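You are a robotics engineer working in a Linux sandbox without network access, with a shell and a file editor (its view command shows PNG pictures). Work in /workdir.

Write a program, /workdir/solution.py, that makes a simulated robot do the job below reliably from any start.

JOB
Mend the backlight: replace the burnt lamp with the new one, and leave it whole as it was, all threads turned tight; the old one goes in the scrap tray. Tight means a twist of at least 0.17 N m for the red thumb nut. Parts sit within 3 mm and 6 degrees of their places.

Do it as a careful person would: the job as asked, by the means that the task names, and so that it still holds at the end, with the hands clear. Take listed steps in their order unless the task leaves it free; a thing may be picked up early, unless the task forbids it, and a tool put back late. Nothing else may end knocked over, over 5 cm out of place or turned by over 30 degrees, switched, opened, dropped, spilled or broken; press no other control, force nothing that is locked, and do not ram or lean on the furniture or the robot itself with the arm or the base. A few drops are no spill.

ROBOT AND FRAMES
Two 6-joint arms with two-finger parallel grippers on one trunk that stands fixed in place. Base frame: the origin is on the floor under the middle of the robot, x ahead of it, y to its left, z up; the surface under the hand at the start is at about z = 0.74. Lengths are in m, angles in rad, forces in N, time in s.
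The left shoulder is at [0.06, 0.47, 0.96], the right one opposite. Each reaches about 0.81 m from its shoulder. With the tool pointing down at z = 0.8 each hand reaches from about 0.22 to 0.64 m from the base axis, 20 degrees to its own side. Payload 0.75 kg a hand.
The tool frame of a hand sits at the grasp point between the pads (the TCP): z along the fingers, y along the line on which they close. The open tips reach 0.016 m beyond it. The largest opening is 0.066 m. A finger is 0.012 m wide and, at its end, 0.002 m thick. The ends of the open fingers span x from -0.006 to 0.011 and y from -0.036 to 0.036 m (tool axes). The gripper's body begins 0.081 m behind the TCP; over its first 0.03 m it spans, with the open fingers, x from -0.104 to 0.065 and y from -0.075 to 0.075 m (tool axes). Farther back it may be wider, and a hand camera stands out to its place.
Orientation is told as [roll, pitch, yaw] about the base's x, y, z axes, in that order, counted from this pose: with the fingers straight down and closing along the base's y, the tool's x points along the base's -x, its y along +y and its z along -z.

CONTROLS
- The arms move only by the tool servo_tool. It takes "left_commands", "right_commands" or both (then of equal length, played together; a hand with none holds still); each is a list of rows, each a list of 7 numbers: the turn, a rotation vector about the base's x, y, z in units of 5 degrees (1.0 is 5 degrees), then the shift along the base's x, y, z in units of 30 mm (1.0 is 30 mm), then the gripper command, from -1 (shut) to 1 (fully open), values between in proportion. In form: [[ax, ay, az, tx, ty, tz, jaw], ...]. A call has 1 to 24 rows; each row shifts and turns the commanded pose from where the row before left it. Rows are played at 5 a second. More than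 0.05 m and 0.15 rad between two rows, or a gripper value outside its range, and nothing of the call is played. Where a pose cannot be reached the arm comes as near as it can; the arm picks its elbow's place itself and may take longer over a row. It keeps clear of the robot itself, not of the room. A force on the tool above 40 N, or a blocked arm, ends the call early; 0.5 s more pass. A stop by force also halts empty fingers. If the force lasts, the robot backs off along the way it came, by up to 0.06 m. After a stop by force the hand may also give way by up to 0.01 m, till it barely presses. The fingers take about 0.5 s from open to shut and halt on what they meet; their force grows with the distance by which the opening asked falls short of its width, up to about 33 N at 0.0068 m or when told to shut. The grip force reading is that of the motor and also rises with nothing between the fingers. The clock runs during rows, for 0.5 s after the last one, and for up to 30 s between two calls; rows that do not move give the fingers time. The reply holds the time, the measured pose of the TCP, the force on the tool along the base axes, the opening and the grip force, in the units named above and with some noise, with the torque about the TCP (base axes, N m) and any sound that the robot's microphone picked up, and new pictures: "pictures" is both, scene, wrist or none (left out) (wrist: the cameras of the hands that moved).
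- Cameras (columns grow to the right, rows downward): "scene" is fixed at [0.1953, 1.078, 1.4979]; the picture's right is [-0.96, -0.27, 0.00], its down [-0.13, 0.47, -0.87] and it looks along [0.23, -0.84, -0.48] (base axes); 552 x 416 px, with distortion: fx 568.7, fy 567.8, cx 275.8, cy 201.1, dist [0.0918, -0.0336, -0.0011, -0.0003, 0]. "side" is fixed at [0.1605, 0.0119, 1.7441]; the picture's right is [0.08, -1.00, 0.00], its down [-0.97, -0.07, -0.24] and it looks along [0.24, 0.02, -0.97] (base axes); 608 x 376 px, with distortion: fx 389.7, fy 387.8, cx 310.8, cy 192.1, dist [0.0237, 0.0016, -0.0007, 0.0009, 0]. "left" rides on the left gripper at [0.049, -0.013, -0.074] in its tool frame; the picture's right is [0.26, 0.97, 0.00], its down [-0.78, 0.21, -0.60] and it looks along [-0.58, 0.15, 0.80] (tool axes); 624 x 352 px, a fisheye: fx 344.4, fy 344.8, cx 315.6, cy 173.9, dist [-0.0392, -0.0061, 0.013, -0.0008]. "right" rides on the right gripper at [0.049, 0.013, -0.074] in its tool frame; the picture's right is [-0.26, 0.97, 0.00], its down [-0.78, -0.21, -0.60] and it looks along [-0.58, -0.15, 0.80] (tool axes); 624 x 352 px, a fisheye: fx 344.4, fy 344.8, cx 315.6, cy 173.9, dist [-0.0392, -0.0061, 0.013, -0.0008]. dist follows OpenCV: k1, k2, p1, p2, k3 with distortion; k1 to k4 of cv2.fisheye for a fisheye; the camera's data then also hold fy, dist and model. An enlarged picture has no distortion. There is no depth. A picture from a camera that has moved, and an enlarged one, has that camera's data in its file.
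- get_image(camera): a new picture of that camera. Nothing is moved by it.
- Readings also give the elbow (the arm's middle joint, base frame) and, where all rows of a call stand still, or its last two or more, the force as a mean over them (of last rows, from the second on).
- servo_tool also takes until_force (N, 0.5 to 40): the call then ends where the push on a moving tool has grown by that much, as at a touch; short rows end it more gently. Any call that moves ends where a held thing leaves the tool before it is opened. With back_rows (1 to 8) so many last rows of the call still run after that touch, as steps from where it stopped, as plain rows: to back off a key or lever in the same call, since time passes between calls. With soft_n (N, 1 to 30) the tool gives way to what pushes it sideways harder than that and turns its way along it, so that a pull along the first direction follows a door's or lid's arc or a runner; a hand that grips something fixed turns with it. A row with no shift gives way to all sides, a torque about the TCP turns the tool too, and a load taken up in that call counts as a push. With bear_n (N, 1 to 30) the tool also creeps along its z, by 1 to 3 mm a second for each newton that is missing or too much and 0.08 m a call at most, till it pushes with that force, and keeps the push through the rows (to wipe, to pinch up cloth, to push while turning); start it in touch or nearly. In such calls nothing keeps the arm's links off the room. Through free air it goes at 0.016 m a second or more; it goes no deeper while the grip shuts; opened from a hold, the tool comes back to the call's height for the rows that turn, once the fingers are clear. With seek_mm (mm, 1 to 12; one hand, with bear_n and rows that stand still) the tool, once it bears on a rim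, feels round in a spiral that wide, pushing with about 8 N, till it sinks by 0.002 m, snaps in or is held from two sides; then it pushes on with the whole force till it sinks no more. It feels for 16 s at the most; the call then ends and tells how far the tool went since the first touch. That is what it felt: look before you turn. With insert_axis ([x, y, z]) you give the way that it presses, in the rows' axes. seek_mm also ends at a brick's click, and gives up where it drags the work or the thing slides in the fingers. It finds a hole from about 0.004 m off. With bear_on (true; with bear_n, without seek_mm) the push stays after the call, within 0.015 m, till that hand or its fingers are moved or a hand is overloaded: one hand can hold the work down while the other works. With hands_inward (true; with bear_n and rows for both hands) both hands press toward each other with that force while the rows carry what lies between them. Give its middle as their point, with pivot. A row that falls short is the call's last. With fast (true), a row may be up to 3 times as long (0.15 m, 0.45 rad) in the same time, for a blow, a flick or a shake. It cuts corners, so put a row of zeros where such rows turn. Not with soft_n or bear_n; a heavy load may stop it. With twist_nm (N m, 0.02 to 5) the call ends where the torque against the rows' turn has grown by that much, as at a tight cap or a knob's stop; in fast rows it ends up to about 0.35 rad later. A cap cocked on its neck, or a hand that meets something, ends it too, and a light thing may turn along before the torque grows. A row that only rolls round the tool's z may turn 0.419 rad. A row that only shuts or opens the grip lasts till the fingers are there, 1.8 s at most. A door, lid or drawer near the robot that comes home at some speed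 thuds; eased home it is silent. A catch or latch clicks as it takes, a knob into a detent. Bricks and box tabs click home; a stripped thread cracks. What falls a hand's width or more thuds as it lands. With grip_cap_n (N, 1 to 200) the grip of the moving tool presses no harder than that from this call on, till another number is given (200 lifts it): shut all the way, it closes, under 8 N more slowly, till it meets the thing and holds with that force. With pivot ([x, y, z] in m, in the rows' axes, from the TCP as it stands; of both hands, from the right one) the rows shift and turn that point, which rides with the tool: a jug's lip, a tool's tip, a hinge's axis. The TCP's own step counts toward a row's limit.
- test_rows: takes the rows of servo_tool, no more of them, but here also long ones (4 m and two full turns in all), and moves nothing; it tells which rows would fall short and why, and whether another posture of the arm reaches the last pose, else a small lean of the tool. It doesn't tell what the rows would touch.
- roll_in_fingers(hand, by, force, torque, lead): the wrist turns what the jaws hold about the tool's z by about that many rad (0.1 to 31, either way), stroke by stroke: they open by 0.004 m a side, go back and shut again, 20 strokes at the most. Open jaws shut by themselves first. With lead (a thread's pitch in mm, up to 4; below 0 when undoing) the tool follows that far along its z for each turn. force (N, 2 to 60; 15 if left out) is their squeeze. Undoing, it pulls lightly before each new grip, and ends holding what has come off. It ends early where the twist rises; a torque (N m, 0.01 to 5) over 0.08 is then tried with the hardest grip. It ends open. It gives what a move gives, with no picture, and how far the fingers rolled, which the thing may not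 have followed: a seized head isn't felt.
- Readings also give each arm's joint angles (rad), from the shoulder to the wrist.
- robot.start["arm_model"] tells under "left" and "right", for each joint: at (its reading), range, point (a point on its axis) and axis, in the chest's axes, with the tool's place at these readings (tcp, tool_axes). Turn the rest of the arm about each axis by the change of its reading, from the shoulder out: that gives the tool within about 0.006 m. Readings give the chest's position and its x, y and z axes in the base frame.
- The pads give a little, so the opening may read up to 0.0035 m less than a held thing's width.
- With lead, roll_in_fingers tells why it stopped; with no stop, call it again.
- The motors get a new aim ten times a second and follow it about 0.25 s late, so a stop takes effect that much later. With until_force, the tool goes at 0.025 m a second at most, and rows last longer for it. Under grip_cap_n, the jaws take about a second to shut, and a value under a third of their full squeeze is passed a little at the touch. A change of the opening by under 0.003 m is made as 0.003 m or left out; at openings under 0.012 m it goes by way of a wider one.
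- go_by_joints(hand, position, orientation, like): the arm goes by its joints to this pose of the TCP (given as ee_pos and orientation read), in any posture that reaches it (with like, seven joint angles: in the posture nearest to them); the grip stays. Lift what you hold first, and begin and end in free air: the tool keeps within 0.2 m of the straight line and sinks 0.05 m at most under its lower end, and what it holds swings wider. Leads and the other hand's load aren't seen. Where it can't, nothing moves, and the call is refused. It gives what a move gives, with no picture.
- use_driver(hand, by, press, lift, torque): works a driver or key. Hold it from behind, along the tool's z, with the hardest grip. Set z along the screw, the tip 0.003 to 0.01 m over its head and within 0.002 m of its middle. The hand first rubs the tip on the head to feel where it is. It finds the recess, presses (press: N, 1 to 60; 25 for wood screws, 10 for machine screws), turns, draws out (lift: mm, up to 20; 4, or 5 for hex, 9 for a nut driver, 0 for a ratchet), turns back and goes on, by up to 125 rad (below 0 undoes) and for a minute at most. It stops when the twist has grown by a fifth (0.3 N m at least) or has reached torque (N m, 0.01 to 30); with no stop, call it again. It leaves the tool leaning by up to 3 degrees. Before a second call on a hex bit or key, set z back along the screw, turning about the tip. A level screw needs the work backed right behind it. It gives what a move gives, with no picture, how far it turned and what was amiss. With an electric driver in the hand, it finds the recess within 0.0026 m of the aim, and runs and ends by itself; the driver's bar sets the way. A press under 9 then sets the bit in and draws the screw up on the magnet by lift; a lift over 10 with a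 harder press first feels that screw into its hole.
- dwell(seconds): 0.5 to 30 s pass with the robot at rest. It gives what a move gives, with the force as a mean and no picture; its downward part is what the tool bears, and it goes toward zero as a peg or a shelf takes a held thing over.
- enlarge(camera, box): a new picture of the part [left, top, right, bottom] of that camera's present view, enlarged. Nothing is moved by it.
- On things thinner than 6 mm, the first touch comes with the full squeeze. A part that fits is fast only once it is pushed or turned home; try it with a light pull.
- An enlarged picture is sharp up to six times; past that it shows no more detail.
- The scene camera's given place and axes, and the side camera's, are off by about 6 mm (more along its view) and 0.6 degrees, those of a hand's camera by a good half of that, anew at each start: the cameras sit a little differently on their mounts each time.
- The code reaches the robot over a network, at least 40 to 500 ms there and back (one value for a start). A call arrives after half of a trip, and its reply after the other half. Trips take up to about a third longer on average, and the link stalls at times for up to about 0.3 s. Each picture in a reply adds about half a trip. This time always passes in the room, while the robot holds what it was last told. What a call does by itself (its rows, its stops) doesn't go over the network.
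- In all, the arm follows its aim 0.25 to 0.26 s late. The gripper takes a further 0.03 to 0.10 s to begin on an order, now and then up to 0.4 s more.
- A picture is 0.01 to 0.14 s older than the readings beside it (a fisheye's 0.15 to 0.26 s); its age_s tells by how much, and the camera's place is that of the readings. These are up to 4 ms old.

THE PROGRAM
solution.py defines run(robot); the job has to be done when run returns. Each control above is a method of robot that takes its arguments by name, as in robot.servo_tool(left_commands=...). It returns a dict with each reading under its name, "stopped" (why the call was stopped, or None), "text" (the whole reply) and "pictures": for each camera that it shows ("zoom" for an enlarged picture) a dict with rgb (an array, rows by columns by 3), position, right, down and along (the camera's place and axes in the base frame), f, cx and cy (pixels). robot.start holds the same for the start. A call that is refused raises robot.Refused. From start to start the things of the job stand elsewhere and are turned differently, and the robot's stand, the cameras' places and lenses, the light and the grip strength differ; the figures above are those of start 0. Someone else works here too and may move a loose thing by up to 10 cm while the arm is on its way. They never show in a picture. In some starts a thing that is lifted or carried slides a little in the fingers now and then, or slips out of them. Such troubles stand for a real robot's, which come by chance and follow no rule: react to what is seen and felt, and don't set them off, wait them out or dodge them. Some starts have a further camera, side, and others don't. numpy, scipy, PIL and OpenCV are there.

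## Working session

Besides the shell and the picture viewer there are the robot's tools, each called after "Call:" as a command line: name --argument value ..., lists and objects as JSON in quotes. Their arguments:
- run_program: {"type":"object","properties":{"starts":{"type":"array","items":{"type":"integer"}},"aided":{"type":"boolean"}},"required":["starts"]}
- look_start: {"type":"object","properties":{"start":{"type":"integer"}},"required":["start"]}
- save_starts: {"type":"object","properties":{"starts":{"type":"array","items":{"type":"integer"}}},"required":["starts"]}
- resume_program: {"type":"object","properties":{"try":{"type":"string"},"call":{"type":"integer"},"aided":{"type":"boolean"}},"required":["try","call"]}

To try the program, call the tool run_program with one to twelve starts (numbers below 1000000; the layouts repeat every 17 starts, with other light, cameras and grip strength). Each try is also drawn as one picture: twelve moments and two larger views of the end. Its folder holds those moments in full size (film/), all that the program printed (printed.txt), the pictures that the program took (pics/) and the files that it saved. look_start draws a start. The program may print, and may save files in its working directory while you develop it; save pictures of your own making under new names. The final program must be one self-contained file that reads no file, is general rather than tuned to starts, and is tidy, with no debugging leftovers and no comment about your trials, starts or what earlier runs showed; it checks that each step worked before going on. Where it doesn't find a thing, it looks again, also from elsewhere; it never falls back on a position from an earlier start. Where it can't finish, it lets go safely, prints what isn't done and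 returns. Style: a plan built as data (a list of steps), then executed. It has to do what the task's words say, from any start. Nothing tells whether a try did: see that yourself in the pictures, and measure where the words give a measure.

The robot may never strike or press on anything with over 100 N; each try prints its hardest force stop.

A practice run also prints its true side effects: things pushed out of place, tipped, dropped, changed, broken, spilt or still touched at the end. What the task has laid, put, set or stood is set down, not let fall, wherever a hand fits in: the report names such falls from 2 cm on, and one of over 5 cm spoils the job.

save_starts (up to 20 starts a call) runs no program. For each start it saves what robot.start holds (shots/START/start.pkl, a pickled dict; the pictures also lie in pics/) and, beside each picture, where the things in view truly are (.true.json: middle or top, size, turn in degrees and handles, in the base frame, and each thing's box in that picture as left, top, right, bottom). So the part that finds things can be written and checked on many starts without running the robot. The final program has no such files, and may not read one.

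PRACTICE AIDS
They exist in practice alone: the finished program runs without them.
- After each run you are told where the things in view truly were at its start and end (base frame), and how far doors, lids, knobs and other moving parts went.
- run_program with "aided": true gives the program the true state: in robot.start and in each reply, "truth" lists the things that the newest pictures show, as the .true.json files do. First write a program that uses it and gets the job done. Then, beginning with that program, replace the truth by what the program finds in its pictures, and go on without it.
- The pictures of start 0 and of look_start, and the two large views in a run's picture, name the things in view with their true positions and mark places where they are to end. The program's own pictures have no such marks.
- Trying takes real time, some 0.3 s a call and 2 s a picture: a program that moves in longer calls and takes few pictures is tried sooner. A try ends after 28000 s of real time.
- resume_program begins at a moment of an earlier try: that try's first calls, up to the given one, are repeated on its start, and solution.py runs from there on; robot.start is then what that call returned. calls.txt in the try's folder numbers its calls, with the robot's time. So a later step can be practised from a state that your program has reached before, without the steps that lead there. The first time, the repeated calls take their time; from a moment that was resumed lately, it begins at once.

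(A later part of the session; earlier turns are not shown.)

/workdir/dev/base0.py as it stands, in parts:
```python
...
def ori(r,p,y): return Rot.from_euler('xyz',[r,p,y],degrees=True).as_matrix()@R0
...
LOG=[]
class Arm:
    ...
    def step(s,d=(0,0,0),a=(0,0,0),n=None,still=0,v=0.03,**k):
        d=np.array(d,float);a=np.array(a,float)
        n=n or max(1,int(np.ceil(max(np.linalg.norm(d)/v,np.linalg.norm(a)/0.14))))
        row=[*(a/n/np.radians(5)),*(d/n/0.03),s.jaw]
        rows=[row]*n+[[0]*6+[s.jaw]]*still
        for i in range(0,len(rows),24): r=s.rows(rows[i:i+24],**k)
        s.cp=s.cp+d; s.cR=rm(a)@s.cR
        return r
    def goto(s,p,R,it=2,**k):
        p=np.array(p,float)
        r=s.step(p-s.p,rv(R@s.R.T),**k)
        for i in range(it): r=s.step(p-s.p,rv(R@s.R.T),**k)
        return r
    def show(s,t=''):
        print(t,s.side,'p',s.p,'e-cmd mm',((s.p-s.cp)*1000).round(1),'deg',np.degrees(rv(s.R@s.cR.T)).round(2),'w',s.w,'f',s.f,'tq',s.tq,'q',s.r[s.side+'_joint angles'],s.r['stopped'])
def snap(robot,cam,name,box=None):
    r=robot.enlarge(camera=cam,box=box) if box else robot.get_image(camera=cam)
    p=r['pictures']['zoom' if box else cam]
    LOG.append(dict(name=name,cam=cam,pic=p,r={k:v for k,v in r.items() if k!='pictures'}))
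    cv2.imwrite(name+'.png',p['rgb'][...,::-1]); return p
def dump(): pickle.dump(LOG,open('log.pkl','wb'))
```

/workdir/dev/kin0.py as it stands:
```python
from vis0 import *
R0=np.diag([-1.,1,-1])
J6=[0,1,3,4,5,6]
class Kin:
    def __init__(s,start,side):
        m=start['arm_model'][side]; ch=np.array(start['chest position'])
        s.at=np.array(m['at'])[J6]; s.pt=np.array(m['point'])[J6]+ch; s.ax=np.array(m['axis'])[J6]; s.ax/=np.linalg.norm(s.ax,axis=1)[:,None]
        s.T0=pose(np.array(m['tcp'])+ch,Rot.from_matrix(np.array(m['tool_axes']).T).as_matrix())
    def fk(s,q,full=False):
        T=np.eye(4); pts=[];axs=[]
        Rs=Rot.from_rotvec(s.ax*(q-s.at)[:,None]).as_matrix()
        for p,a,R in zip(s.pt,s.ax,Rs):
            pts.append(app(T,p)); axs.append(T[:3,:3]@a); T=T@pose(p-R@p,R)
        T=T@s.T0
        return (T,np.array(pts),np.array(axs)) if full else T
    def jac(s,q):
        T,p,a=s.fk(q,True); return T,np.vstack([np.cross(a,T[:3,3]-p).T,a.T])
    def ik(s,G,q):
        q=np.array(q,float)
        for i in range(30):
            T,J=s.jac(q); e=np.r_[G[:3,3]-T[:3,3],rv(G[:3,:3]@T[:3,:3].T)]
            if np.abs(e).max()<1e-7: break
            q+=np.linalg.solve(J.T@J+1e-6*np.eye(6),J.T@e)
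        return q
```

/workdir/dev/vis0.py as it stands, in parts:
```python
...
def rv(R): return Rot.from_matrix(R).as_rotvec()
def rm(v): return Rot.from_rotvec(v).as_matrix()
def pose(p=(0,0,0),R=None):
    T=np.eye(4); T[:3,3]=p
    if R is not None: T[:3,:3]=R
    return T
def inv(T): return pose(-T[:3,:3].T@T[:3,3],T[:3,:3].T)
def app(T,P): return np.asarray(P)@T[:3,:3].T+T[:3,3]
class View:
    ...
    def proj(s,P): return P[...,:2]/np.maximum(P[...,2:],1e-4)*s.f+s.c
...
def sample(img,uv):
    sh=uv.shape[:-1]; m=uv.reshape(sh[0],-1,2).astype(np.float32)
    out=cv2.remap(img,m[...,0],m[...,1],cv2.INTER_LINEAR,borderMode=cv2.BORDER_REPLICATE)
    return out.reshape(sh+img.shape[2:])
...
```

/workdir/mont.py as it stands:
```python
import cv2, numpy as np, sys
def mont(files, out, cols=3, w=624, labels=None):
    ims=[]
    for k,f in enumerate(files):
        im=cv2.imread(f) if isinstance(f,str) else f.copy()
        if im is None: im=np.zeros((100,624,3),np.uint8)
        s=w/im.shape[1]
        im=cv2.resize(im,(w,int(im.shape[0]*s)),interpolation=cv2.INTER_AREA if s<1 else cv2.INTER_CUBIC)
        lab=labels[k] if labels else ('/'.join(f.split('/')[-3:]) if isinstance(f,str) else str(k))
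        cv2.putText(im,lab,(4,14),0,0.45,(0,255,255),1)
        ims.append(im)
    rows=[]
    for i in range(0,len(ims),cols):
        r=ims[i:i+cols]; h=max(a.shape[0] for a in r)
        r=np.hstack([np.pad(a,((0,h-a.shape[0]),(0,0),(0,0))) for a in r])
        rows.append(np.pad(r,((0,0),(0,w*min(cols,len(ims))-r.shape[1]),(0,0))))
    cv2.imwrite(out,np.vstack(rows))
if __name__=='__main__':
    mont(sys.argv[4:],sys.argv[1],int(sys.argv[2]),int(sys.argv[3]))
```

```bash
cd /workdir && cat > dev/a4.py <<'E'
import sys,pickle; sys.path.insert(0,'dev'); sys.path.insert(0,'.')
from kin0 import *
from mont import mont
Ms=[]
for s in range(34):
    d=pickle.load(open(f'shots/{s}/start.pkl','rb')); Ms.append(inv(Kin(d,'left').T0)@View(d['pictures']['left']).T)
M=np.mean(Ms,0); M[:3,:3]=Rot.from_matrix(M[:3,:3]).as_matrix()
def X(x): return pose(x[:3],rm(x[3:6]))
for run,mt in (('005_start19',[-1.31e-3,.84e-3,-1.79e-3,*np.radians([.13,-.25,-.11])]),('005_start2',[.34e-3,1.35e-3,-3.25e-3,*np.radians([-.04,.05,.02])])):
    C=M@X(np.array(mt)); L=[e for e in pickle.load(open(f'runs/{run}/log.pkl','rb')) if e['name'][0]=='f']; planes={}; ims=[]
    for e in L:
        v=View(e['pic']); w=e['arm']['left_gripper_width']
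        if w<0.005: continue
        g=cv2.GaussianBlur(v.rgb,(0,0),1).max(2); m=(g<62).astype(np.uint8); m=cv2.morphologyEx(m,cv2.MORPH_OPEN,np.ones((5,5)))
        im=v.rgb[...,::-1].astype(np.uint8).copy()
        for sg in (-1,1):
            tip=v.proj(app(inv(C),np.array([0,sg*w/2,0.016])))
            n,lab=cv2.connectedComponents(m); inner=v.proj(app(inv(C),np.array([0.003,sg*(w/2+0.004),0.002]))).astype(int)
            cs,_=cv2.findContours((lab==lab[inner[1],inner[0]]).astype(np.uint8),cv2.RETR_EXTERNAL,cv2.CHAIN_APPROX_NONE)
            ap=cv2.approxPolyDP(max(cs,key=len),1.5,True)[:,0]
            near=ap[np.linalg.norm(ap-tip,axis=1)<60]
            cv2.polylines(im,[ap],True,(0,255,0),1)
            # intersect with inner face plane
            out=[]
            for u in ap:
                dr=C[:3,:3]@np.r_[(u-v.c)/v.f,1]; t=(sg*w/2-C[1,3])/dr[1]; P=C[:3,3]+t*dr
                if np.linalg.norm(u-tip)<60 or (u[1]>600 and abs(u[0]-tip[0])<200): out.append((tuple(int(a) for a in u),tuple((P*1000).round(1).tolist())))
            print(run,e['name'],w,sg,out)
        ims.append(im)
mont(ims[:6],'view/m.png',3,450)
E
python3 dev/a4.py
```

```text
005_start19 f01 0.066 -1 [((136, 259), (-1.1, -33.0, 13.6)), ((139, 207), (8.8, -33.0, 12.5)), ((135, 205), (10.3, -33.0, 9.6)), ((120, 205), (13.9, -33.0, 0.5)), ((96, 209), (17.7, -33.0, -10.6))]
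005_start19 f01 0.066 1 [((517, 298), (9.3, 33.0, 12.3)), ((506, 305), (6.4, 33.0, 14.7)), ((507, 311), (6.0, 33.0, 13.2)), ((490, 341), (-1.0, 33.0, 13.5)), ((490, 348), (-1.7, 33.0, 12.2)), ((547, 623), (-12.0, 33.0, -36.2)), ((623, 623), (0.3, 33.0, -42.9)), ((525, 305), (10.1, 33.0, 8.6)), ((521, 298), (10.1, 33.0, 11.0))]
005_start19 f02 0.0559 -1 [((150, 211), (16.3, -28.0, -4.5)), ((147, 214), (16.6, -28.0, -6.2)), ((0, 613), (-0.7, -28.0, -50.5)), ((3, 612), (-1.3, -28.0, -50.0)), ((165, 267), (-1.1, -28.0, 13.2)), ((167, 246), (3.2, -28.0, 12.6)), ((171, 242), (2.1, -28.0, 16.4)), ((182, 245), (-5.5, -28.0, 31.4)), ((196, 246), (-18.5, -28.0, 58.5)), ((203, 251), (-30.4, -27.9, 80.2)), ((210, 251), (-43.2, -28.0, 106.9)), ((215, 255), (-59.3, -28.0, 136.4)), ((172, 235), (3.4, -28.0, 16.6)), ((169, 230), (6.1, -28.0, 12.7)), ((170, 214), (9.3, -27.9, 11.8))]
005_start19 f02 0.0559 1 [((487, 294), (8.3, 28.0, 13.2)), ((466, 334), (-0.7, 28.0, 13.4)), ((466, 346), (-1.8, 28.0, 11.1)), ((516, 623), (-11.4, 27.9, -37.3)), ((623, 623), (5.5, 28.0, -46.4)), ((520, 310), (12.9, 28.0, 0.2)), ((518, 307), (12.9, 28.0, 1.2)), ((517, 298), (13.5, 28.0, 2.8)), ((516, 302), (13.0, 28.0, 2.5)), ((510, 304), (11.8, 28.0, 3.9)), ((494, 295), (9.6, 28.0, 10.5))]
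005_start19 f03 0.043 -1 [((210, 249), (0.5, -21.5, 20.5)), ((207, 247), (4.4, -21.5, 13.3)), ((209, 224), (10.0, -21.5, 10.0)), ((205, 222), (13.4, -21.5, 2.9)), ((174, 227), (25.1, -21.5, -26.1)), ((59, 623), (8.6, -21.5, -55.4)), ((202, 277), (-1.4, -21.5, 13.2)), ((204, 261), (2.4, -21.5, 11.9)), ((207, 258), (0.4, -21.5, 17.1)), ((220, 259), (-20.7, -21.5, 59.0)), ((226, 263), (-42.5, -21.5, 99.4)), ((242, 264), (-275.4, -21.5, 555.1)), ((246, 267), (-1228.6, -21.5, 2390.6))]
005_start19 f03 0.043 1 [((453, 285), (8.3, 21.5, 13.4)), ((433, 328), (-1.0, 21.5, 13.5)), ((474, 623), (-10.5, 21.5, -38.7)), ((620, 623), (11.8, 21.5, -50.8)), ((481, 299), (13.0, 21.5, 0.6)), ((469, 289), (11.5, 21.5, 6.3))]
005_start19 f04 0.0331 -1 [((238, 231), (14.2, -16.5, 0.6)), ((228, 230), (26.8, -16.5, -27.7)), ((198, 237), (37.3, -16.5, -52.5)), ((105, 623), (27.0, -16.5, -64.6)), ((228, 289), (0.6, -16.5, 7.6)), ((233, 265), (4.4, -16.5, 9.1)), ((237, 261), (-6.5, -16.5, 32.1)), ((244, 261), (-84.6, -16.5, 187.2)), ((244, 257), (-63.3, -16.5, 148.8)), ((235, 253), (7.6, -16.5, 7.1))]
005_start19 f04 0.0331 1 [((364, 300), (-19.0, 16.5, 52.0)), ((371, 300), (-15.0, 16.5, 45.2)), ((374, 303), (-13.6, 16.5, 41.5)), ((409, 316), (-0.1, 16.5, 14.2)), ((408, 335), (-2.0, 16.5, 10.6)), ((442, 623), (-9.3, 16.5, -40.1)), ((588, 623), (13.8, 16.5, -52.6)), ((585, 612), (14.0, 16.5, -51.8)), ((438, 280), (11.0, 16.5, 7.9)), ((427, 279), (8.4, 16.5, 13.1)), ((419, 297), (4.6, 16.5, 13.3)), ((413, 304), (2.2, 16.5, 14.8)), ((398, 302), (-2.8, 16.5, 23.9)), ((388, 297), (-6.4, 16.5, 32.1)), ((375, 296), (-12.5, 16.5, 42.9)), ((370, 292), (-14.8, 16.5, 48.9)), ((360, 291), (-20.8, 16.5, 59.9))]
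005_start19 f05 0.023 -1 [((149, 622), (118.9, -11.5, -113.7)), ((257, 293), (-3.7, -11.5, 16.1)), ((260, 277), (-2.8, -11.5, 20.7)), ((266, 272), (11.0, -11.5, -3.3)), ((281, 278), (28.1, -11.5, -36.7)), ((299, 281), (35.2, -11.5, -50.2)), ((317, 289), (38.7, -11.5, -57.3)), ((408, 623), (42.8, -11.5, -72.4)), ((266, 265), (8.7, -11.5, 3.4)), ((264, 262), (2.1, -11.5, 17.4)), ((268, 238), (2.1, -11.5, 27.8)), ((259, 237), (-85.2, -11.5, 220.9)), ((227, 246), (76.8, -11.5, -134.1)), ((208, 248), (65.2, -11.5, -109.3))]
005_start19 f05 0.023 1 [((383, 310), (-0.2, 11.5, 14.3)), ((382, 330), (-1.9, 11.5, 10.1)), ((408, 623), (-7.7, 11.5, -41.7)), ((556, 623), (16.6, 11.5, -54.9)), ((437, 290), (16.3, 11.5, -7.2)), ((434, 280), (16.4, 11.5, -4.5)), ((429, 286), (14.9, 11.5, -3.5)), ((407, 273), (10.5, 11.5, 8.9)), ((400, 272), (8.5, 11.5, 13.0)), ((393, 290), (4.9, 11.5, 12.9)), ((387, 298), (2.2, 11.5, 14.7)), ((373, 296), (-3.3, 11.5, 24.9)), ((361, 290), (-8.8, 11.5, 37.0)), ((354, 290), (-12.8, 11.5, 44.1)), ((328, 281), (-33.3, 11.5, 85.9))]
005_start19 f06 0.0101 -1 [((149, 603), (246.4, -5.0, -189.1)), ((146, 601), (223.4, -5.0, -176.5)), ((204, 623), (-110.2, -5.0, 11.3)), ((298, 282), (1.9, -5.0, 13.3)), ((302, 278), (5.2, -5.0, 8.8)), ((339, 289), (23.1, -5.0, -26.6)), ((352, 298), (26.2, -5.0, -33.7)), ((348, 309), (25.0, -5.0, -33.6)), ((362, 623), (23.2, -5.0, -60.9)), ((354, 286), (26.9, -5.0, -32.8)), ((305, 273), (7.3, -5.0, 6.5)), ((302, 271), (4.9, -5.0, 11.8)), ((305, 247), (6.6, -5.0, 17.9)), ((296, 247), (-2.5, -5.0, 37.0)), ((271, 256), (-64.5, -5.0, 158.5)), ((254, 258), (-496.0, -5.0, 1023.8)), ((242, 260), (398.4, -5.0, -768.2))]
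005_start19 f06 0.0101 1 [((204, 623), (-286.1, 5.0, 108.0)), ((298, 282), (-49.9, 5.0, 112.3)), ((302, 278), (-43.0, 5.0, 102.7)), ((339, 289), (-5.3, 5.0, 28.2)), ((352, 298), (1.3, 5.0, 13.3)), ((348, 309), (-1.1, 5.0, 13.4)), ((362, 623), (-4.9, 5.0, -44.2)), ((513, 623), (21.0, 5.0, -58.2)), ((507, 602), (21.0, 5.0, -56.9)), ((371, 264), (10.9, 5.0, 8.0)), ((364, 264), (8.3, 5.0, 13.1)), ((359, 279), (5.4, 5.0, 13.0)), ((354, 286), (2.8, 5.0, 15.0)), ((305, 273), (-38.4, 5.0, 97.9)), ((302, 271), (-43.6, 5.0, 109.1))]
005_start19 f08 0.066 -1 [((136, 260), (-1.3, -33.0, 13.7)), ((139, 206), (9.0, -33.0, 12.5)), ((127, 204), (12.5, -33.0, 4.4)), ((104, 208), (16.5, -33.0, -7.3))]
005_start19 f08 0.066 1 [((513, 300), (8.4, 33.0, 13.2)), ((509, 306), (6.9, 33.0, 13.5)), ((506, 306), (6.3, 33.0, 14.5)), ((506, 313), (5.6, 33.0, 13.2)), ((490, 341), (-1.0, 33.0, 13.5)), ((490, 348), (-1.7, 33.0, 12.2)), ((547, 623), (-12.0, 33.0, -36.2)), ((623, 623), (0.3, 33.0, -42.9)), ((523, 303), (9.9, 33.0, 9.6)), ((522, 299), (10.1, 33.0, 10.6))]
005_start2 f01 0.066 -1 [((126, 256), (-1.3, -33.0, 13.9)), ((130, 202), (8.8, -33.0, 13.9)), ((124, 199), (10.9, -33.0, 9.7)), ((112, 199), (13.6, -33.0, 2.5)), ((99, 202), (15.7, -33.0, -4.0))]
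005_start2 f01 0.066 1 [((496, 293), (8.3, 33.0, 14.4)), ((490, 300), (6.3, 33.0, 15.3)), ((490, 306), (5.6, 33.0, 14.1)), ((475, 333), (-0.8, 33.0, 14.5)), ((475, 342), (-1.7, 33.0, 12.8)), ((530, 623), (-12.1, 33.0, -37.8)), ((623, 623), (3.0, 33.0, -45.9)), ((514, 300), (11.1, 33.0, 7.2)), ((507, 293), (10.5, 33.0, 10.6))]
005_start2 f02 0.0559 -1 [((163, 228), (3.6, -27.9, 18.0)), ((159, 222), (6.8, -28.0, 13.3)), ((160, 209), (9.3, -28.0, 12.9)), ((146, 205), (14.6, -28.0, 1.2)), ((142, 205), (15.6, -28.0, -1.5)), ((139, 208), (15.9, -28.0, -3.3)), ((155, 262), (-1.0, -28.0, 13.7)), ((159, 238), (3.0, -28.0, 15.0))]
005_start2 f02 0.0559 1 [((471, 287), (8.4, 28.0, 14.2)), ((451, 327), (-0.7, 28.0, 14.4)), ((451, 338), (-1.7, 28.0, 12.2)), ((499, 623), (-11.5, 28.0, -38.9)), ((623, 623), (8.1, 28.0, -49.4)), ((505, 303), (13.5, 28.0, -0.1)), ((503, 300), (13.5, 28.0, 1.0)), ((500, 295), (13.4, 28.0, 2.7)), ((494, 297), (12.1, 28.0, 4.2)), ((477, 287), (9.7, 28.0, 11.9))]
005_start2 f03 0.043 -1 [((200, 241), (1.6, -21.5, 20.6)), ((197, 237), (5.5, -21.5, 13.9)), ((198, 218), (10.3, -21.5, 10.8)), ((186, 217), (16.9, -21.5, -4.8)), ((164, 221), (23.7, -21.5, -22.2)), ((149, 221), (27.1, -21.5, -30.1)), ((0, 623), (16.6, -21.5, -61.0)), ((43, 623), (6.1, -21.5, -55.4)), ((190, 275), (-0.9, -21.5, 11.8)), ((194, 254), (2.5, -21.5, 13.2)), ((197, 251), (0.9, -21.5, 17.8)), ((240, 263), (-457.2, -21.5, 907.8)), ((249, 263), (623.8, -21.5, -1204.1)), ((252, 266), (359.1, -21.5, -679.1))]
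005_start2 f03 0.043 1 [((438, 278), (8.5, 21.5, 14.3)), ((420, 318), (-0.3, 21.5, 14.5)), ((419, 332), (-1.9, 21.5, 12.0)), ((458, 623), (-10.3, 21.5, -40.4)), ((605, 623), (12.9, 21.5, -52.9)), ((597, 603), (12.9, 21.5, -51.2)), ((466, 292), (13.5, 21.5, 0.5)), ((454, 282), (11.9, 21.5, 6.7)), ((445, 278), (10.2, 21.5, 11.2))]
005_start2 f04 0.0331 -1 [((227, 249), (-0.4, -16.5, 23.9)), ((225, 244), (6.6, -16.5, 11.4)), ((227, 225), (12.3, -16.5, 6.2)), ((218, 224), (21.9, -16.5, -15.7)), ((174, 232), (36.1, -16.5, -49.7)), ((88, 623), (20.4, -16.5, -62.4)), ((220, 277), (-2.3, -16.5, 16.0)), ((224, 259), (0.1, -16.5, 18.7)), ((260, 267), (115.4, -16.5, -206.1)), ((274, 273), (83.4, -16.5, -142.9))]
005_start2 f04 0.0331 1 [((430, 278), (12.6, 16.5, 4.4)), ((434, 266), (14.6, 16.5, 4.9)), ((425, 272), (11.9, 16.5, 7.8)), ((423, 274), (11.2, 16.5, 8.3)), ((412, 272), (8.4, 16.5, 14.3)), ((404, 291), (4.4, 16.5, 14.5)), ((392, 294), (-0.0, 16.5, 20.9)), ((372, 290), (-8.3, 16.5, 36.9)), ((360, 285), (-14.3, 16.5, 50.1)), ((353, 285), (-18.8, 16.5, 58.0)), ((395, 309), (-0.2, 16.5, 15.4)), ((394, 326), (-1.9, 16.5, 12.0)), ((425, 623), (-9.2, 16.5, -41.7)), ((573, 623), (15.1, 16.5, -54.8))]
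005_start2 f05 0.023 -1 [((299, 270), (43.8, -11.5, -66.1)), ((256, 257), (17.6, -11.5, -12.8)), ((253, 254), (-0.6, -11.5, 24.9)), ((256, 233), (-11.4, -11.5, 59.0)), ((252, 231), (-673.3, -11.5, 1550.1)), ((200, 241), (56.0, -11.5, -90.7)), ((132, 622), (68.7, -11.5, -87.7)), ((247, 283), (-4.0, -11.5, 19.1)), ((249, 270), (-8.8, -11.5, 33.7)), ((255, 264), (18.4, -11.5, -16.3)), ((279, 274), (40.6, -11.5, -60.3)), ((286, 274), (42.1, -11.5, -63.0)), ((290, 277), (42.8, -11.5, -64.5)), ((392, 623), (46.7, -11.5, -75.8))]
005_start2 f05 0.023 1 [((426, 286), (17.7, 11.5, -9.6)), ((419, 282), (16.4, 11.5, -6.2)), ((394, 267), (11.1, 11.5, 8.6)), ((386, 266), (8.6, 11.5, 13.7)), ((374, 290), (2.5, 11.5, 15.7)), ((351, 284), (-8.1, 11.5, 37.0)), ((344, 280), (-12.1, 11.5, 46.3)), ((336, 280), (-17.9, 11.5, 56.8)), ((332, 277), (-21.0, 11.5, 64.2)), ((368, 300), (-0.6, 11.5, 17.4)), ((371, 303), (0.4, 11.5, 14.5)), ((369, 322), (-1.6, 11.5, 11.0)), ((392, 623), (-7.2, 11.5, -43.5)), ((540, 623), (17.9, 11.5, -57.0)), ((534, 601), (18.1, 11.5, -55.5))]
005_start2 f06 0.0101 -1 [((340, 281), (29.2, -5.0, -36.9)), ((332, 277), (27.3, -5.0, -32.8)), ((322, 276), (24.2, -5.0, -27.0)), ((289, 266), (4.3, -5.0, 13.6)), ((288, 263), (3.0, -5.0, 17.4)), ((293, 248), (7.1, -5.0, 15.2)), ((292, 241), (5.6, -5.0, 21.4)), ((283, 241), (-6.7, -5.0, 47.9)), ((248, 252), (-2294.0, -5.0, 4728.1)), ((238, 252), (273.3, -5.0, -531.9)), ((186, 623), (-201.5, -5.1, 58.8)), ((286, 276), (1.9, -5.0, 14.4)), ((301, 279), (14.6, -5.0, -10.0)), ((338, 292), (28.5, -5.0, -37.6)), ((335, 310), (27.5, -5.0, -38.8)), ((346, 623), (26.4, -5.1, -64.0))]
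005_start2 f06 0.0101 1 [((355, 257), (10.3, 5.0, 10.5)), ((350, 258), (8.2, 5.0, 14.5)), ((346, 272), (5.6, 5.0, 13.9)), ((340, 281), (2.2, 5.0, 16.7)), ((332, 277), (-2.2, 5.0, 26.4)), ((322, 276), (-9.2, 5.0, 39.8)), ((289, 266), (-55.5, 5.0, 134.1)), ((288, 263), (-58.6, 5.0, 142.9)), ((186, 623), (-533.5, 5.0, 239.0)), ((286, 276), (-61.1, 5.0, 135.9)), ((301, 279), (-31.6, 5.0, 79.3)), ((338, 292), (0.7, 5.0, 15.1)), ((335, 310), (-1.6, 5.0, 12.4)), ((346, 623), (-4.1, 5.0, -46.1)), ((498, 623), (22.8, 5.0, -60.6))]
005_start2 f08 0.066 -1 [((126, 256), (-1.3, -33.0, 13.9)), ((130, 202), (8.8, -33.0, 13.9)), ((124, 199), (10.9, -33.0, 9.7)), ((113, 199), (13.4, -33.0, 3.1)), ((88, 203), (17.4, -33.0, -8.7))]
005_start2 f08 0.066 1 [((496, 293), (8.3, 33.0, 14.4)), ((494, 297), (7.5, 33.0, 14.4)), ((491, 297), (6.8, 33.0, 15.5)), ((491, 304), (6.1, 33.0, 14.2)), ((475, 333), (-0.8, 33.0, 14.5)), ((475, 341), (-1.6, 33.0, 13.0)), ((530, 623), (-12.1, 33.0, -37.8)), ((623, 623), (3.0, 33.0, -45.9)), ((509, 296), (10.6, 33.0, 9.5)), ((509, 291), (11.1, 33.0, 10.3))]
```

View /workdir/view/m.png

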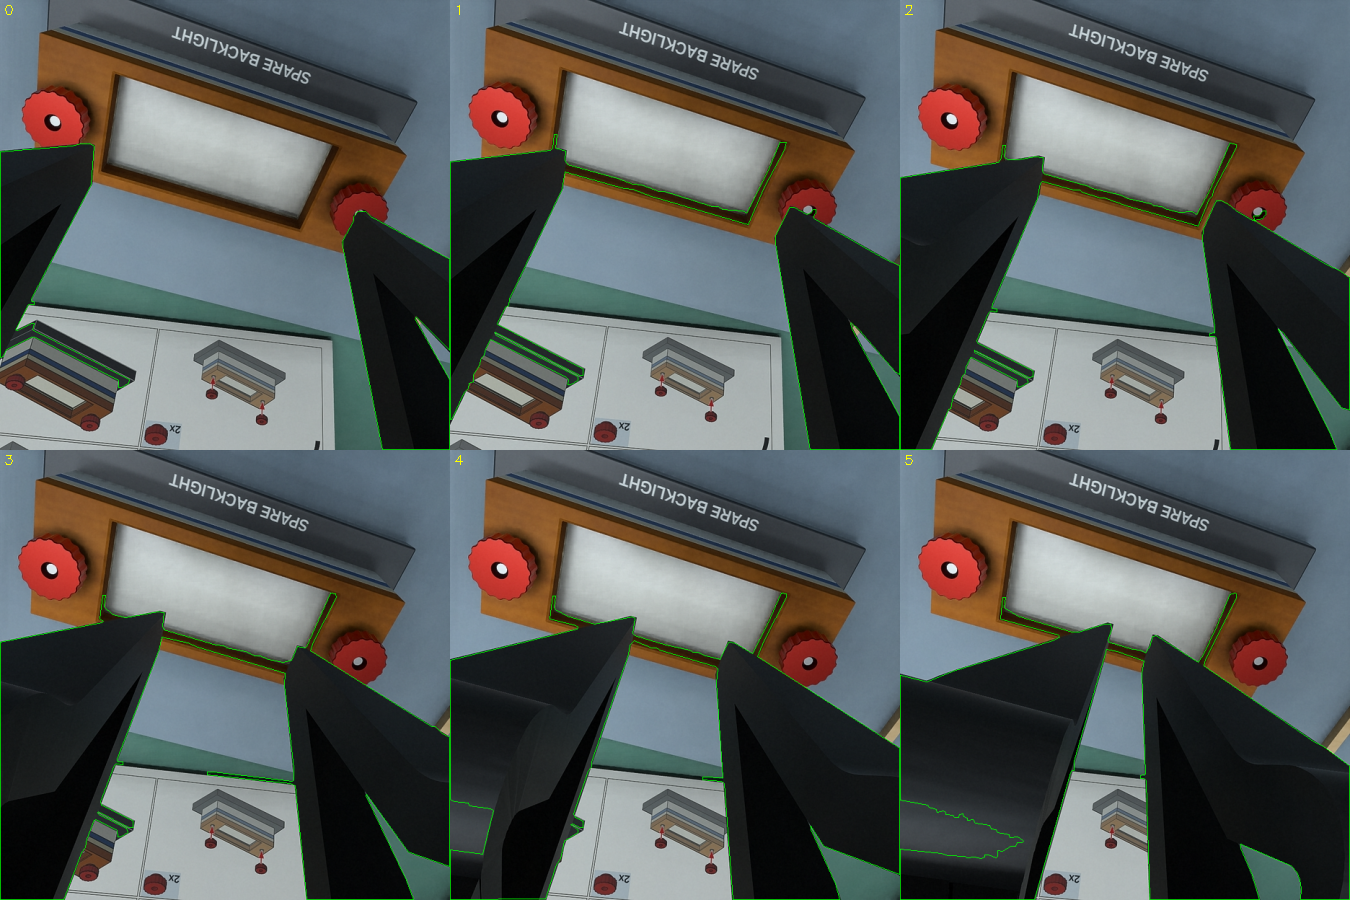

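```bash
cd /workdir && cat > dev/e3.py <<'E'
def run(robot):
    L=Arm(robot,'left'); Rr=Arm(robot,'right'); D=[]
    def look(A,name,box=[130,20,490,230],cam=None):
        r=A.step(still=2); p=snap(robot,cam or A.side,name,box); LOG[-1]['arm']={k:v for k,v in r.items() if k!='pictures'}
    c=np.array([0.475,0.04,0.812])
    K=Kin(robot.start,'left'); u=K.at.copy()
    def ju(du,tag,n=1):
        nonlocal u
        rows=[]
        for i in range(n):
            A,Bq=K.fk(u),K.fk(u+du/n); u=u+du/n
            rows.append([*(rv(Bq[:3,:3]@A[:3,:3].T)/np.radians(5)),*((Bq-A)[:3,3]/0.03),1])
        r=L.rows(rows); D.append((tag,u.copy(),{k:v for k,v in r.items() if k not in('pictures',)}))
    Rr.goto([0.30,-0.3,0.98],ori(0,0,0),it=0)
    g=K.ik(pose([0.44,0.1,0.92],ori(0,0,-90)),u); ju(g-u,'go',16)
    s=np.array([1,1,-1,1,1,1.])
    for sg,n in ((1,16),(-1,32),(1,32),(-1,16)):
        for i in range(n): ju(sg*s*0.0015,'ramp')
    for a in (0.04,-0.04,0.02,-0.02,0.1,-0.1):
        ju(a*s,'big',2); ju(0*s,'wait'); ju(0*s,'wait')
    pickle.dump(D,open('joint.pkl','wb'))
    k=0
    for A,sg in ((L,1),(Rr,-1)):
        if A is L: A.goto([0.37,0.17,0.82],ori(0,0,0),it=1)
        else: L.goto([0.35,0.3,0.98],ori(0,0,0),it=0); A.goto([0.33,-0.20,0.81],ori(0,0,60),it=1)
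        for w in (1,0.7,0.3,0,-0.3,-0.7,1):
            A.jaw=w; A.step(still=3); look(A,'f%s%d'%(A.side[0],k),[160,0,470,300]); k+=1
        A.step([0,0,0.1])
    for p,o in (([0.42,-0.06,0.92],(0,0,0)),([0.44,-0.05,0.9],(0,0,90)),([0.44,-0.04,0.88],(0,0,60)),([0.44,-0.04,0.9],(15,0,120)),([0.40,-0.1,0.88],(0,-15,30)),([0.46,-0.03,0.88],(10,0,90))):
        Rr.goto(p,ori(*o),it=1); look(Rr,'r%d'%k); k+=1
    print(robot.test_rows(right_commands=[[0,0,0,*((np.array([0.475,-0.028,0.835])-Rr.p)/0.03),1]])['text'])
    Rr.goto([0.475,-0.028,0.86],ori(0,0,90),it=0); Rr.show('far'); print(Rr.r['text']); look(Rr,'r%d'%k); k+=1
    Rr.goto([0.30,-0.3,0.98],ori(0,0,0),it=0)
    for p,o in (([0.42,0.06,0.92],(0,0,0)),([0.46,0.1,0.9],(0,0,-90)),([0.44,0.06,0.88],(0,0,-60)),([0.44,0.04,0.9],(-15,0,-120)),([0.40,0.1,0.88],(0,-15,-30)),([0.46,0.05,0.88],(-10,0,90))):
        L.goto(p,ori(*o),it=1); look(L,'l%d'%k); k+=1
    dump()
E
(cat dev/base0.py; sed -n '/^def pose/,/^def app/p' dev/vis0.py; grep -v "^from vis0" dev/kin0.py; cat dev/e3.py) > solution.py
```

```text
(no output)
```

Call:
run_program --starts '[5]'

```text
start 5: the program ran to its end; ended at 204 s after 218 calls; force stops 0; side effects: none; picture: runs/006_start5/film.png
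truly, at the start (base frame, m): new lamp middle [0.332, -0.128, 0.753], turned -9.0 degrees; white reflector middle [0.475, 0.04, 0.774], turned -90.0 degrees; blue diffuser frame middle [0.475, 0.04, 0.788], turned -90.0 degrees; opal pane middle [0.475, 0.04, 0.796], turned -90.0 degrees; wooden field frame middle [0.475, 0.04, 0.806], turned -90.0 degrees; red thumb nut middle [0.475, 0.108, 0.819], turned -90.0 degrees; red thumb nut middle [0.475, -0.028, 0.819], turned -90.0 degrees; scrap tray top [0.491, -0.179, 0.752], turned -85.0 degrees; repair kit board middle [0.45, 0.04, 0.748], turned -90.0 degrees; backlight base middle [0.475, 0.04, 0.786], turned -90.0 degrees; scrap tray middle [0.491, -0.179, 0.76], turned 95.0 degrees; backlight leaflet middle [0.747, 0.069, 0.873], turned -86.0 degrees
truly, at the end (base frame, m): new lamp middle [0.332, -0.128, 0.753], turned -9.0 degrees; white reflector middle [0.475, 0.04, 0.774], turned -90.0 degrees; blue diffuser frame middle [0.475, 0.04, 0.788], turned -90.0 degrees; opal pane middle [0.475, 0.04, 0.796], turned -90.0 degrees; wooden field frame middle [0.475, 0.04, 0.806], turned -90.0 degrees; red thumb nut middle [0.475, 0.108, 0.819], turned -90.0 degrees; red thumb nut middle [0.475, -0.028, 0.819], turned -90.0 degrees; scrap tray top [0.491, -0.179, 0.752], turned -85.0 degrees; backlight base middle [0.475, 0.04, 0.786], turned -90.0 degrees; repair kit board middle [0.45, 0.04, 0.748], turned -90.0 degrees; scrap tray middle [0.491, -0.179, 0.76], turned 95.0 degrees; backlight leaflet middle [0.747, 0.069, 0.873], turned -86.0 degrees
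right hand would fall short: row 1 (row 1: joint 2 at its end (1 is at the shoulder); short by 0.05 m and 0.0 rad; no clear posture reaches the last pose from here; it does with the tool turned by [0.506, -0.087, -0.07] rad about the base axes)
far right p [ 0.4547 -0.039   0.8801] e-cmd mm [-47.1 -30.9   2.1] deg [ 10.23 -14.42 -92.3 ] w 0.066 f [-3.3 -2.3  1.7] tq [-0.1   0.19  0.01] q [0.787, 1.157, 0.0, 0.241, 0.126, 1.794, -0.632] None
t: 172.6
left_ee_pos: [0.3474, 0.2971, 0.9919]
left_orientation: [-0.016, -0.016, -0.003]
left_ft_force: [1.0, -0.3, 0.2]
left_ft_torque: [-0.01, 0.02, 0.05]
left_gripper_width: 0.066
left_gripper_force: 0.1
left_joint angles: [0.538, -0.065, 0.0, 1.876, 0.007, 1.309, 0.532]
left_elbow: [0.094, 0.45, 1.2631]
right_ee_pos: [0.4547, -0.039, 0.8801]
right_orientation: [0.129, -0.035, 1.44]
right_ft_force: [-3.3, -2.3, 1.7]
right_ft_torque: [-0.1, 0.19, 0.01]
right_gripper_width: 0.066
right_gripper_force: 0.1
right_joint angles: [0.787, 1.157, 0.0, 0.241, 0.126, 1.794, -0.632]
right_elbow: [0.271, -0.258, 1.0259]
right hand out of reach, approached as far as the arm can: row 1 (row 1: the arm is stretched; short by 0.011 m and 0.052 rad)
right joints allow a turn about the tool's z of: [3.665, -2.269]
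chest position: [0.0001, -0.0001, 0.96]
chest axes: [[1.0, 0.0, 0.0], [0.0, 1.0, 0.0], [0.0, 0.0, 1.0]]
```

```bash
cd /workdir && cat > dev/a5.py <<'E'
import sys,pickle; sys.path.insert(0,'dev'); sys.path.insert(0,'.')
from kin0 import *
D=pickle.load(open('runs/006_start5/joint.pkl','rb')); K=Kin(pickle.load(open('shots/5/start.pkl','rb')),'left')
U=[];Q=[];Tau=[]
for tag,u,r in D:
    T=pose(r['left_ee_pos'],Rot.from_euler('xyz',r['left_orientation']).as_matrix()@R0); q0=np.array(r['left_joint angles'])[J6]; q=K.ik(T,q0)
    _,J=K.jac(q); U.append(u);Q.append((q+q0)/2);Tau.append(J.T@np.r_[r['left_ft_force'],r['left_ft_torque']])
U,Q,Tau=map(np.array,(U,Q,Tau)); print(U[0])
im=np.full((6*170,1400,3),255,np.uint8)
for j in range(6):
    def pl(y,c,s,x0=0,n=97):
        pts=np.column_stack([x0+np.arange(n)*7,j*170+85-y[:n]*s]).astype(np.int32); cv2.polylines(im,[pts],False,c,1)
        for p in pts: cv2.circle(im,tuple(p),2,c,-1)
    pl(U[:,j]-U[0,j],(0,0,0),2500); pl(Q[:,j]-U[0,j],(0,0,255),2500)
    cv2.line(im,(0,j*170+85),(1400,j*170+85),(200,200,200))
    e=U[:,j]-Q[:,j]; k=np.polyfit(e[:97],Tau[:97,j],1); print(j,'tau vs e',k,'res',np.std(Tau[:97,j]-np.polyval(k,e[:97])), 'e range',e[:97].min(),e[:97].max())
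    pl(e,(255,0,0),2500,700); pl((Tau[:,j]-k[1])/k[0],(0,160,0),2500,700)
cv2.imwrite('view/m.png',im)
for i in range(97,len(D)): print(D[i][0],((U[i]-Q[i])*1000).round(1),Tau[i].round(2))
E
python3 dev/a5.py
```

```text
[ 0.7723  0.6693  1.0303 -0.0005  1.4426 -0.7992]
0 tau vs e [-25.6242   0.1858] res 0.2600244338512742 e range 0.0009445392408834463 0.012943849250335537
1 tau vs e [13.2248  0.6643] res 0.7332215323981234 e range -0.04199292783186448 -0.006088524905873638
2 tau vs e [-156.7493    4.8562] res 1.819799723715566 e range 0.014448390303938963 0.04475257295643165
3 tau vs e [-22.688  -0.5  ] res 0.10441055624365733 e range -0.029822412067384833 -0.014726344903201283
4 tau vs e [45.2009  1.8517] res 1.5913244977795427 e range -0.05065456620169928 -0.028713651449876032
5 tau vs e [-2.2805  0.0228] res 0.024735199020499494 e range 0.0019774895200501685 0.01525981024421963
big [  6.1  -7.2  16.1 -15.2 -30.    8.9] [ 0.17  0.75  2.7  -0.05  2.09  0.  ]
wait [  5.9  -7.6  16.7 -18.3 -30.6   8.7] [ 0.3   0.26  1.67 -0.03  1.51 -0.02]
wait [  5.9  -7.6  17.7 -18.3 -30.6   8.7] [ 0.39  0.41  1.6   0.04  1.35 -0.01]
big [  6.1 -37.   21.2 -23.  -31.8   8.6] [ 0.02 -0.71 -3.37  0.09 -2.73  0.06]
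wait [  6.1 -36.9  22.4 -23.  -32.1   8.6] [ 0.4   0.56 -1.39  0.2  -1.65  0.02]
wait [  6.1 -35.8  22.6 -23.  -32.4   8.6] [-0.23  0.64 -1.31 -0.   -1.61  0.05]
big [ 10.  -15.3  15.1 -17.2 -26.6  12.2] [-0.05  1.45  2.58 -0.16  1.56 -0.01]
wait [ 10.2 -15.5  23.5 -17.5 -33.5  11.8] [-0.19  1.27  3.   -0.14  2.06 -0.02]
wait [ 10.2 -15.2  23.1 -17.5 -32.7  11.8] [-0.3   1.03  2.33 -0.12  1.57  0.  ]
big [  5.9 -35.7  38.8 -22.4 -42.1   8.2] [-0.12 -0.87 -3.13  0.04 -2.41  0.01]
wait [  6.  -35.6  38.6 -21.4 -42.2   8.3] [-0.12 -0.63 -2.7   0.01 -2.12  0.  ]
wait [  6.  -35.4  38.5 -21.4 -42.2   8.4] [ 0.26 -0.75 -2.8   0.18 -2.15  0.  ]
big [ -1.  -10.8  28.  -15.5 -34.    2.3] [ 0.33  1.55  3.51 -0.1   2.59 -0.01]
wait [  1.  -13.1  31.6 -17.5 -36.3  -1.3] [ 0.65  1.29  3.15  0.02  2.35 -0.  ]
wait [  1.  -13.3  31.9 -17.4 -36.4  -1.3] [ 0.5   1.22  2.95 -0.05  2.18 -0.01]
big [  5.9 -53.2  64.2 -25.8 -59.5  -2.2] [-0.04 -0.22 -3.02  0.07 -2.69  0.04]
wait [  4.7 -51.7  58.2 -23.9 -51.3  -1.4] [ 0.11 -0.65 -3.64  0.16 -3.02  0.01]
wait [  4.7 -51.5  58.  -23.9 -51.4  -1.4] [-0.26 -0.94 -3.79 -0.02 -3.02  0.  ]
```

View /workdir/view/m.png

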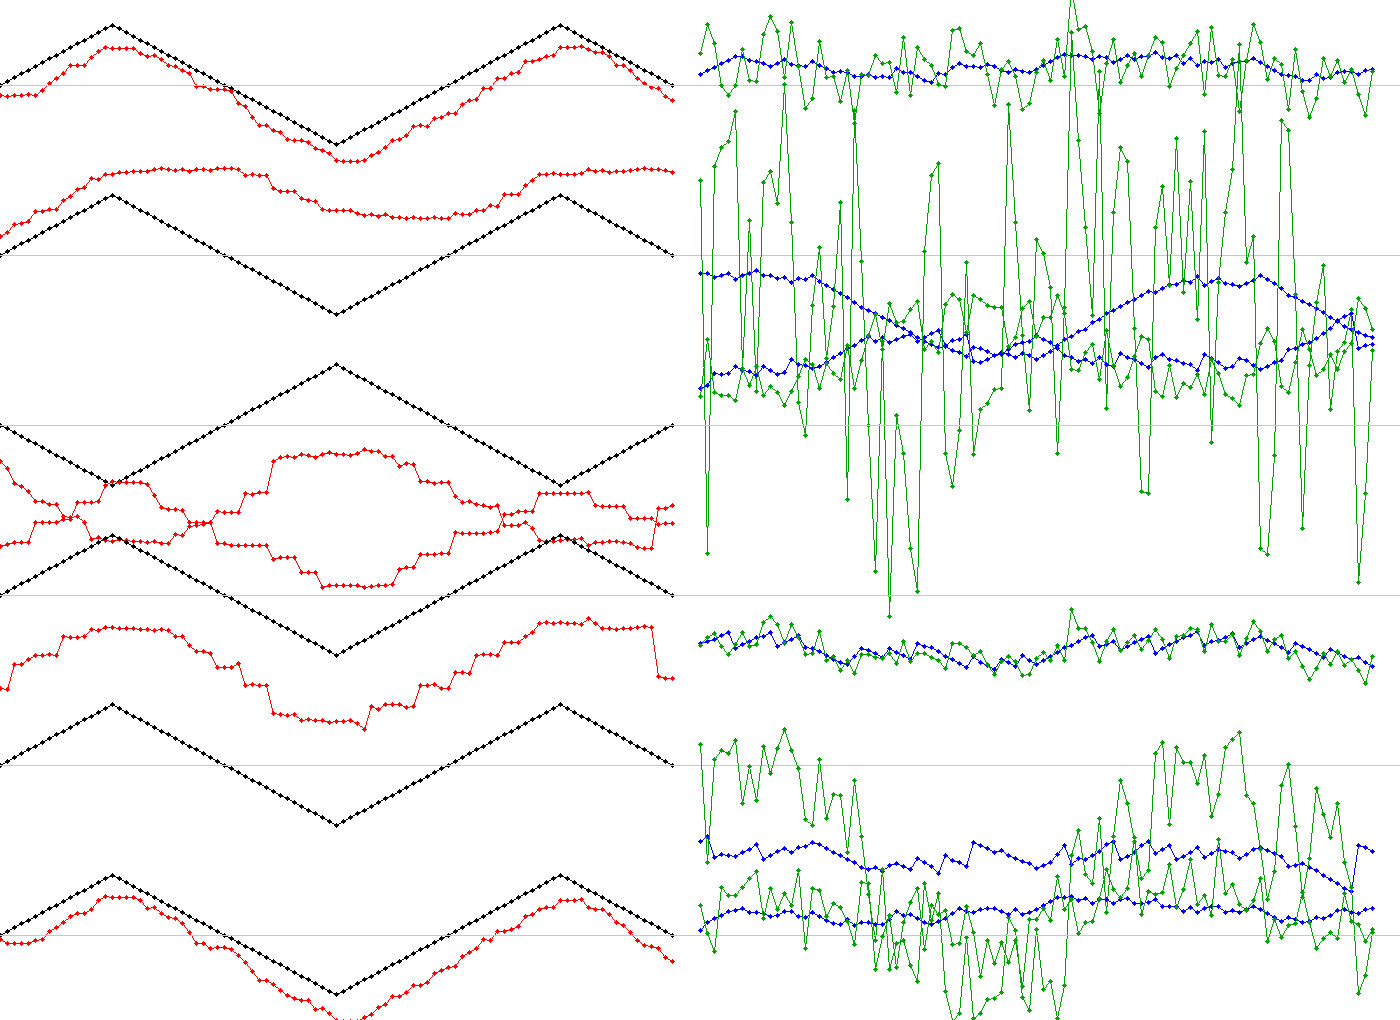

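```bash
cd /workdir && cat > dev/a6.py <<'E'
import sys,pickle; sys.path.insert(0,'dev'); sys.path.insert(0,'.')
from kin0 import *
from mont import mont
from scipy.optimize import least_squares
import glob,os
def X(x): return pose(x[:3],rm(x[3:6]))
starts=sorted(int(os.path.basename(s)) for s in glob.glob('shots/*'))
M={}
for side in ('left','right'):
    Ms=[]
    for s in starts:
        d=pickle.load(open(f'shots/{s}/start.pkl','rb')); Ms.append(inv(Kin(d,side).T0)@View(d['pictures'][side]).T)
    m=np.mean(Ms,0); m[:3,:3]=Rot.from_matrix(m[:3,:3]).as_matrix(); M[side]=m; print(side,m[:3,3]*1000,rv(m[:3,:3]))
def undist(p,f=480,c=(312,380)):
    K=np.array([[p['f'],0,p['cx']],[0,p['fy'],p['cy']],[0,0,1]]); Kn=np.array([[f,0,c[0]],[0,f,c[1]],[0,0,1.]])
    m1,m2=cv2.fisheye.initUndistortRectifyMap(K,np.array(p['dist']),np.eye(3),Kn,(624,624),cv2.CV_32FC1)
    q=dict(p); q.update(rgb=cv2.remap(p['rgb'],m1,m2,cv2.INTER_CUBIC,borderMode=cv2.BORDER_REPLICATE),f=f,cx=c[0],cy=c[1]); return q
views=[]; groups=[]
for e in pickle.load(open('runs/006_start5/log.pkl','rb')):
    if e['name'][0]=='f': views.append((View(e['pic']),e['cam'],e['arm'][e['cam']+'_gripper_width'],('z5',e['cam']),1.0))
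for s in starts:
    d=pickle.load(open(f'shots/{s}/start.pkl','rb'))
    for side in ('left','right'): views.append((View(undist(d['pictures'][side])),side,d[side+'_gripper_width'],(s,side),0.5))
groups=sorted({v[3] for v in views},key=str)
# lines: each two end points (mm)
Ln=np.array([[[0,0,14.],[7.5,0,14]],[[-2,0.3,12],[-14,3.1,-22]],[[9,2.5,13],[14,17,-6]]])*1e-3
mt={g:np.zeros(6) for g in groups}
def pts(Ln,w,sg,k):
    P=Ln[k,0]+np.linspace(0,1,[8,24,20][k])[:,None]*(Ln[k,1]-Ln[k,0]); return (P+[0,w/2,0])*[1,sg,1]
def measure(reach):
    obs=[]
    for v,side,w,g,wt in views:
        T=inv(M[side]@X(mt[g])); img=v.rgb.max(2); img=np.minimum(img,110) if reach>3 else img
        for sg in (-1,1):
            near=(sg==-1)==(side=='left')
            if near and w<0.03: continue
            cen=v.proj(app(T,np.array([4e-3,sg*(w/2+4e-3),4e-3])))
            for k in range(3):
                uv=v.proj(app(T,pts(Ln,w,sg,k))); t=uv[-1]-uv[0]; t/=np.linalg.norm(t); n=np.array([t[1],-t[0]]); n*=np.sign((uv[0]-cen)@n)
                kk=np.arange(-reach-1,reach+1.01,0.5); pr=sample(img,uv[:,None,None]+kk[None,:,None,None]*n+np.array([-1,0,1])[None,None,:,None]*t).mean(2)
                gr=pr[:,4:]-pr[:,:-4]; i=gr.argmax(1); st=gr.max(1); off=kk[2:-2][i]
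                g2=np.maximum(pr[:,2:]-pr[:,:-2],0)**2*(np.abs(kk[1:-1]-off[:,None])<=1.6); off=(g2*kk[1:-1]).sum(1)/(g2.sum(1)+1e-9)
                ok=(st>20)&(uv>5).all(1)&(uv<618).all(1)
                if ok.sum()>3: obs.append((v,side,w,g,wt,sg,k,(uv+off[:,None]*n)[ok]))
    return obs
def dist(o,Ln,m):
    v,side,w,g,wt,sg,k,uv=o; e=v.proj(app(inv(M[side]@X(m)),pts(Ln,w,sg,k)[[0,-1]])); t=e[1]-e[0]; t/=np.linalg.norm(t); return wt*((uv-e[0])@[t[1],-t[0]])
sig=np.r_[[2e-3]*3,[0.004]*3]
for reach in (28,16,8,4,3,3):
    obs=measure(reach)
    by={g:[o for o in obs if o[3]==g] for g in groups}
    for g in groups:
        mt[g]=least_squares(lambda m:np.r_[np.concatenate([dist(o,Ln,m) for o in by[g]]),m/sig*1.5],mt[g],x_scale=sig,loss='soft_l1',f_scale=reach/6,max_nfev=8).x
    mean=np.mean([mt[g] for g in groups],0)
    zo=[o for o in obs if o[3][0]=='z5']; L0=Ln.copy(); zg=[('z5','left'),('z5','right')]
    def f(x):
        L=x[:18].reshape(3,2,3); mm={zg[0]:x[18:24],zg[1]:x[24:30]}
        return np.r_[np.concatenate([dist(o,L,mm[o[3]]) for o in zo]),(L-L0).ravel()/2e-3,(x[18:24]-mt[zg[0]])/sig*3,(x[24:]-mt[zg[1]])/sig*3]
    x=least_squares(f,np.r_[Ln.ravel(),mt[zg[0]],mt[zg[1]]],x_scale=1e-3,loss='soft_l1',f_scale=reach/6,max_nfev=15).x
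    Ln=x[:18].reshape(3,2,3); mt[zg[0]]=x[18:24]; mt[zg[1]]=x[24:]
    sh=np.mean([M[g[1]][:3,:3]@mt[g][:3] for g in groups],0)*[1,0,1]; Ln=Ln-sh
    for g in groups: mt[g][:3]-=M[g[1]][:3,:3].T@sh
    print(reach,'rms',np.sqrt(np.mean(np.concatenate([dist(o,Ln,mt[o[3]]) for o in zo])**2)),'shift',sh*1000)
print((Ln*1000).round(2).tolist())
A=np.array([np.r_[M[g[1]][:3,:3]@mt[g][:3]*1000,np.degrees(mt[g][3:])] for g in groups]); print(A.mean(0),A.std(0)); print([(g,a.round(2)) for g,a in zip(groups,A) if g[0] in('z5',5,2,19)])
ims=[]
for v,side,w,g,wt in [views[i] for i in (0,3,7,10,20,31)]:
    im=v.rgb[...,::-1].astype(np.uint8).copy()
    for sg in (-1,1):
        for k in range(3):
            for u in v.proj(app(inv(M[side]@X(mt[g])),pts(Ln,w,sg,k))): cv2.circle(im,tuple(int(round(a)) for a in u),1,(0,255,0),-1)
    ims.append(im[130:])
mont(ims,'view/m.png',3,480)
E
time python3 dev/a6.py
```

```text
left [ 48.6054 -12.8138 -74.043 ] [-0.5438 -0.4185  1.264 ]
right [ 48.5623  12.9185 -73.9256] [-0.4482 -0.5824  1.759 ]
28 rms 5.077906697271661 shift [0.7787 0.     0.1672]
16 rms 2.1019500460466625 shift [0.3242 0.     0.7151]
8 rms 0.39821484979558364 shift [0.4373 0.     0.5889]
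4 rms 0.27129784563977416 shift [0.5932 0.     0.5987]
3 rms 0.22399039486689884 shift [ 0.4497  0.     -0.1936]
3 rms 0.22045413763169788 shift [0.0144 0.     0.0081]
[[[-2.95, -0.21, 14.53], [3.63, -0.1, 15.09]], [[-5.1, 0.24, 10.14], [-15.86, 3.65, -23.85]], [[6.9, 3.35, 11.63], [12.1, 12.58, -9.56]]]
[ 0.      0.7956  0.     -1.623  -0.0505  0.1034] [2.2186 2.6133 3.7822 0.5101 0.6639 0.9535]
[(('z5', 'left'), array([-3.92,  2.13,  1.4 , -2.42,  0.16, -0.74])), (('z5', 'right'), array([-1.81, -0.51,  5.37, -2.22,  0.36,  0.75])), ((19, 'left'), array([ 0.03, -2.11,  0.55, -1.42, -0.05, -0.4 ])), ((19, 'right'), array([ 0.21,  1.41,  2.4 , -1.58,  0.04,  0.25])), ((2, 'left'), array([ 1.18, -0.23, -1.46, -1.82, -0.02, -0.27])), ((2, 'right'), array([ 0.26, -2.36, -4.17, -1.74,  0.03,  0.53])), ((5, 'left'), array([-4.32,  2.57,  1.21, -2.11,  0.06, -0.68])), ((5, 'right'), array([-2.55, -0.1 ,  5.1 , -1.79,  0.08,  0.61]))]
real	0m23.384s
user	0m24.948s
sys	0m0.711s
```

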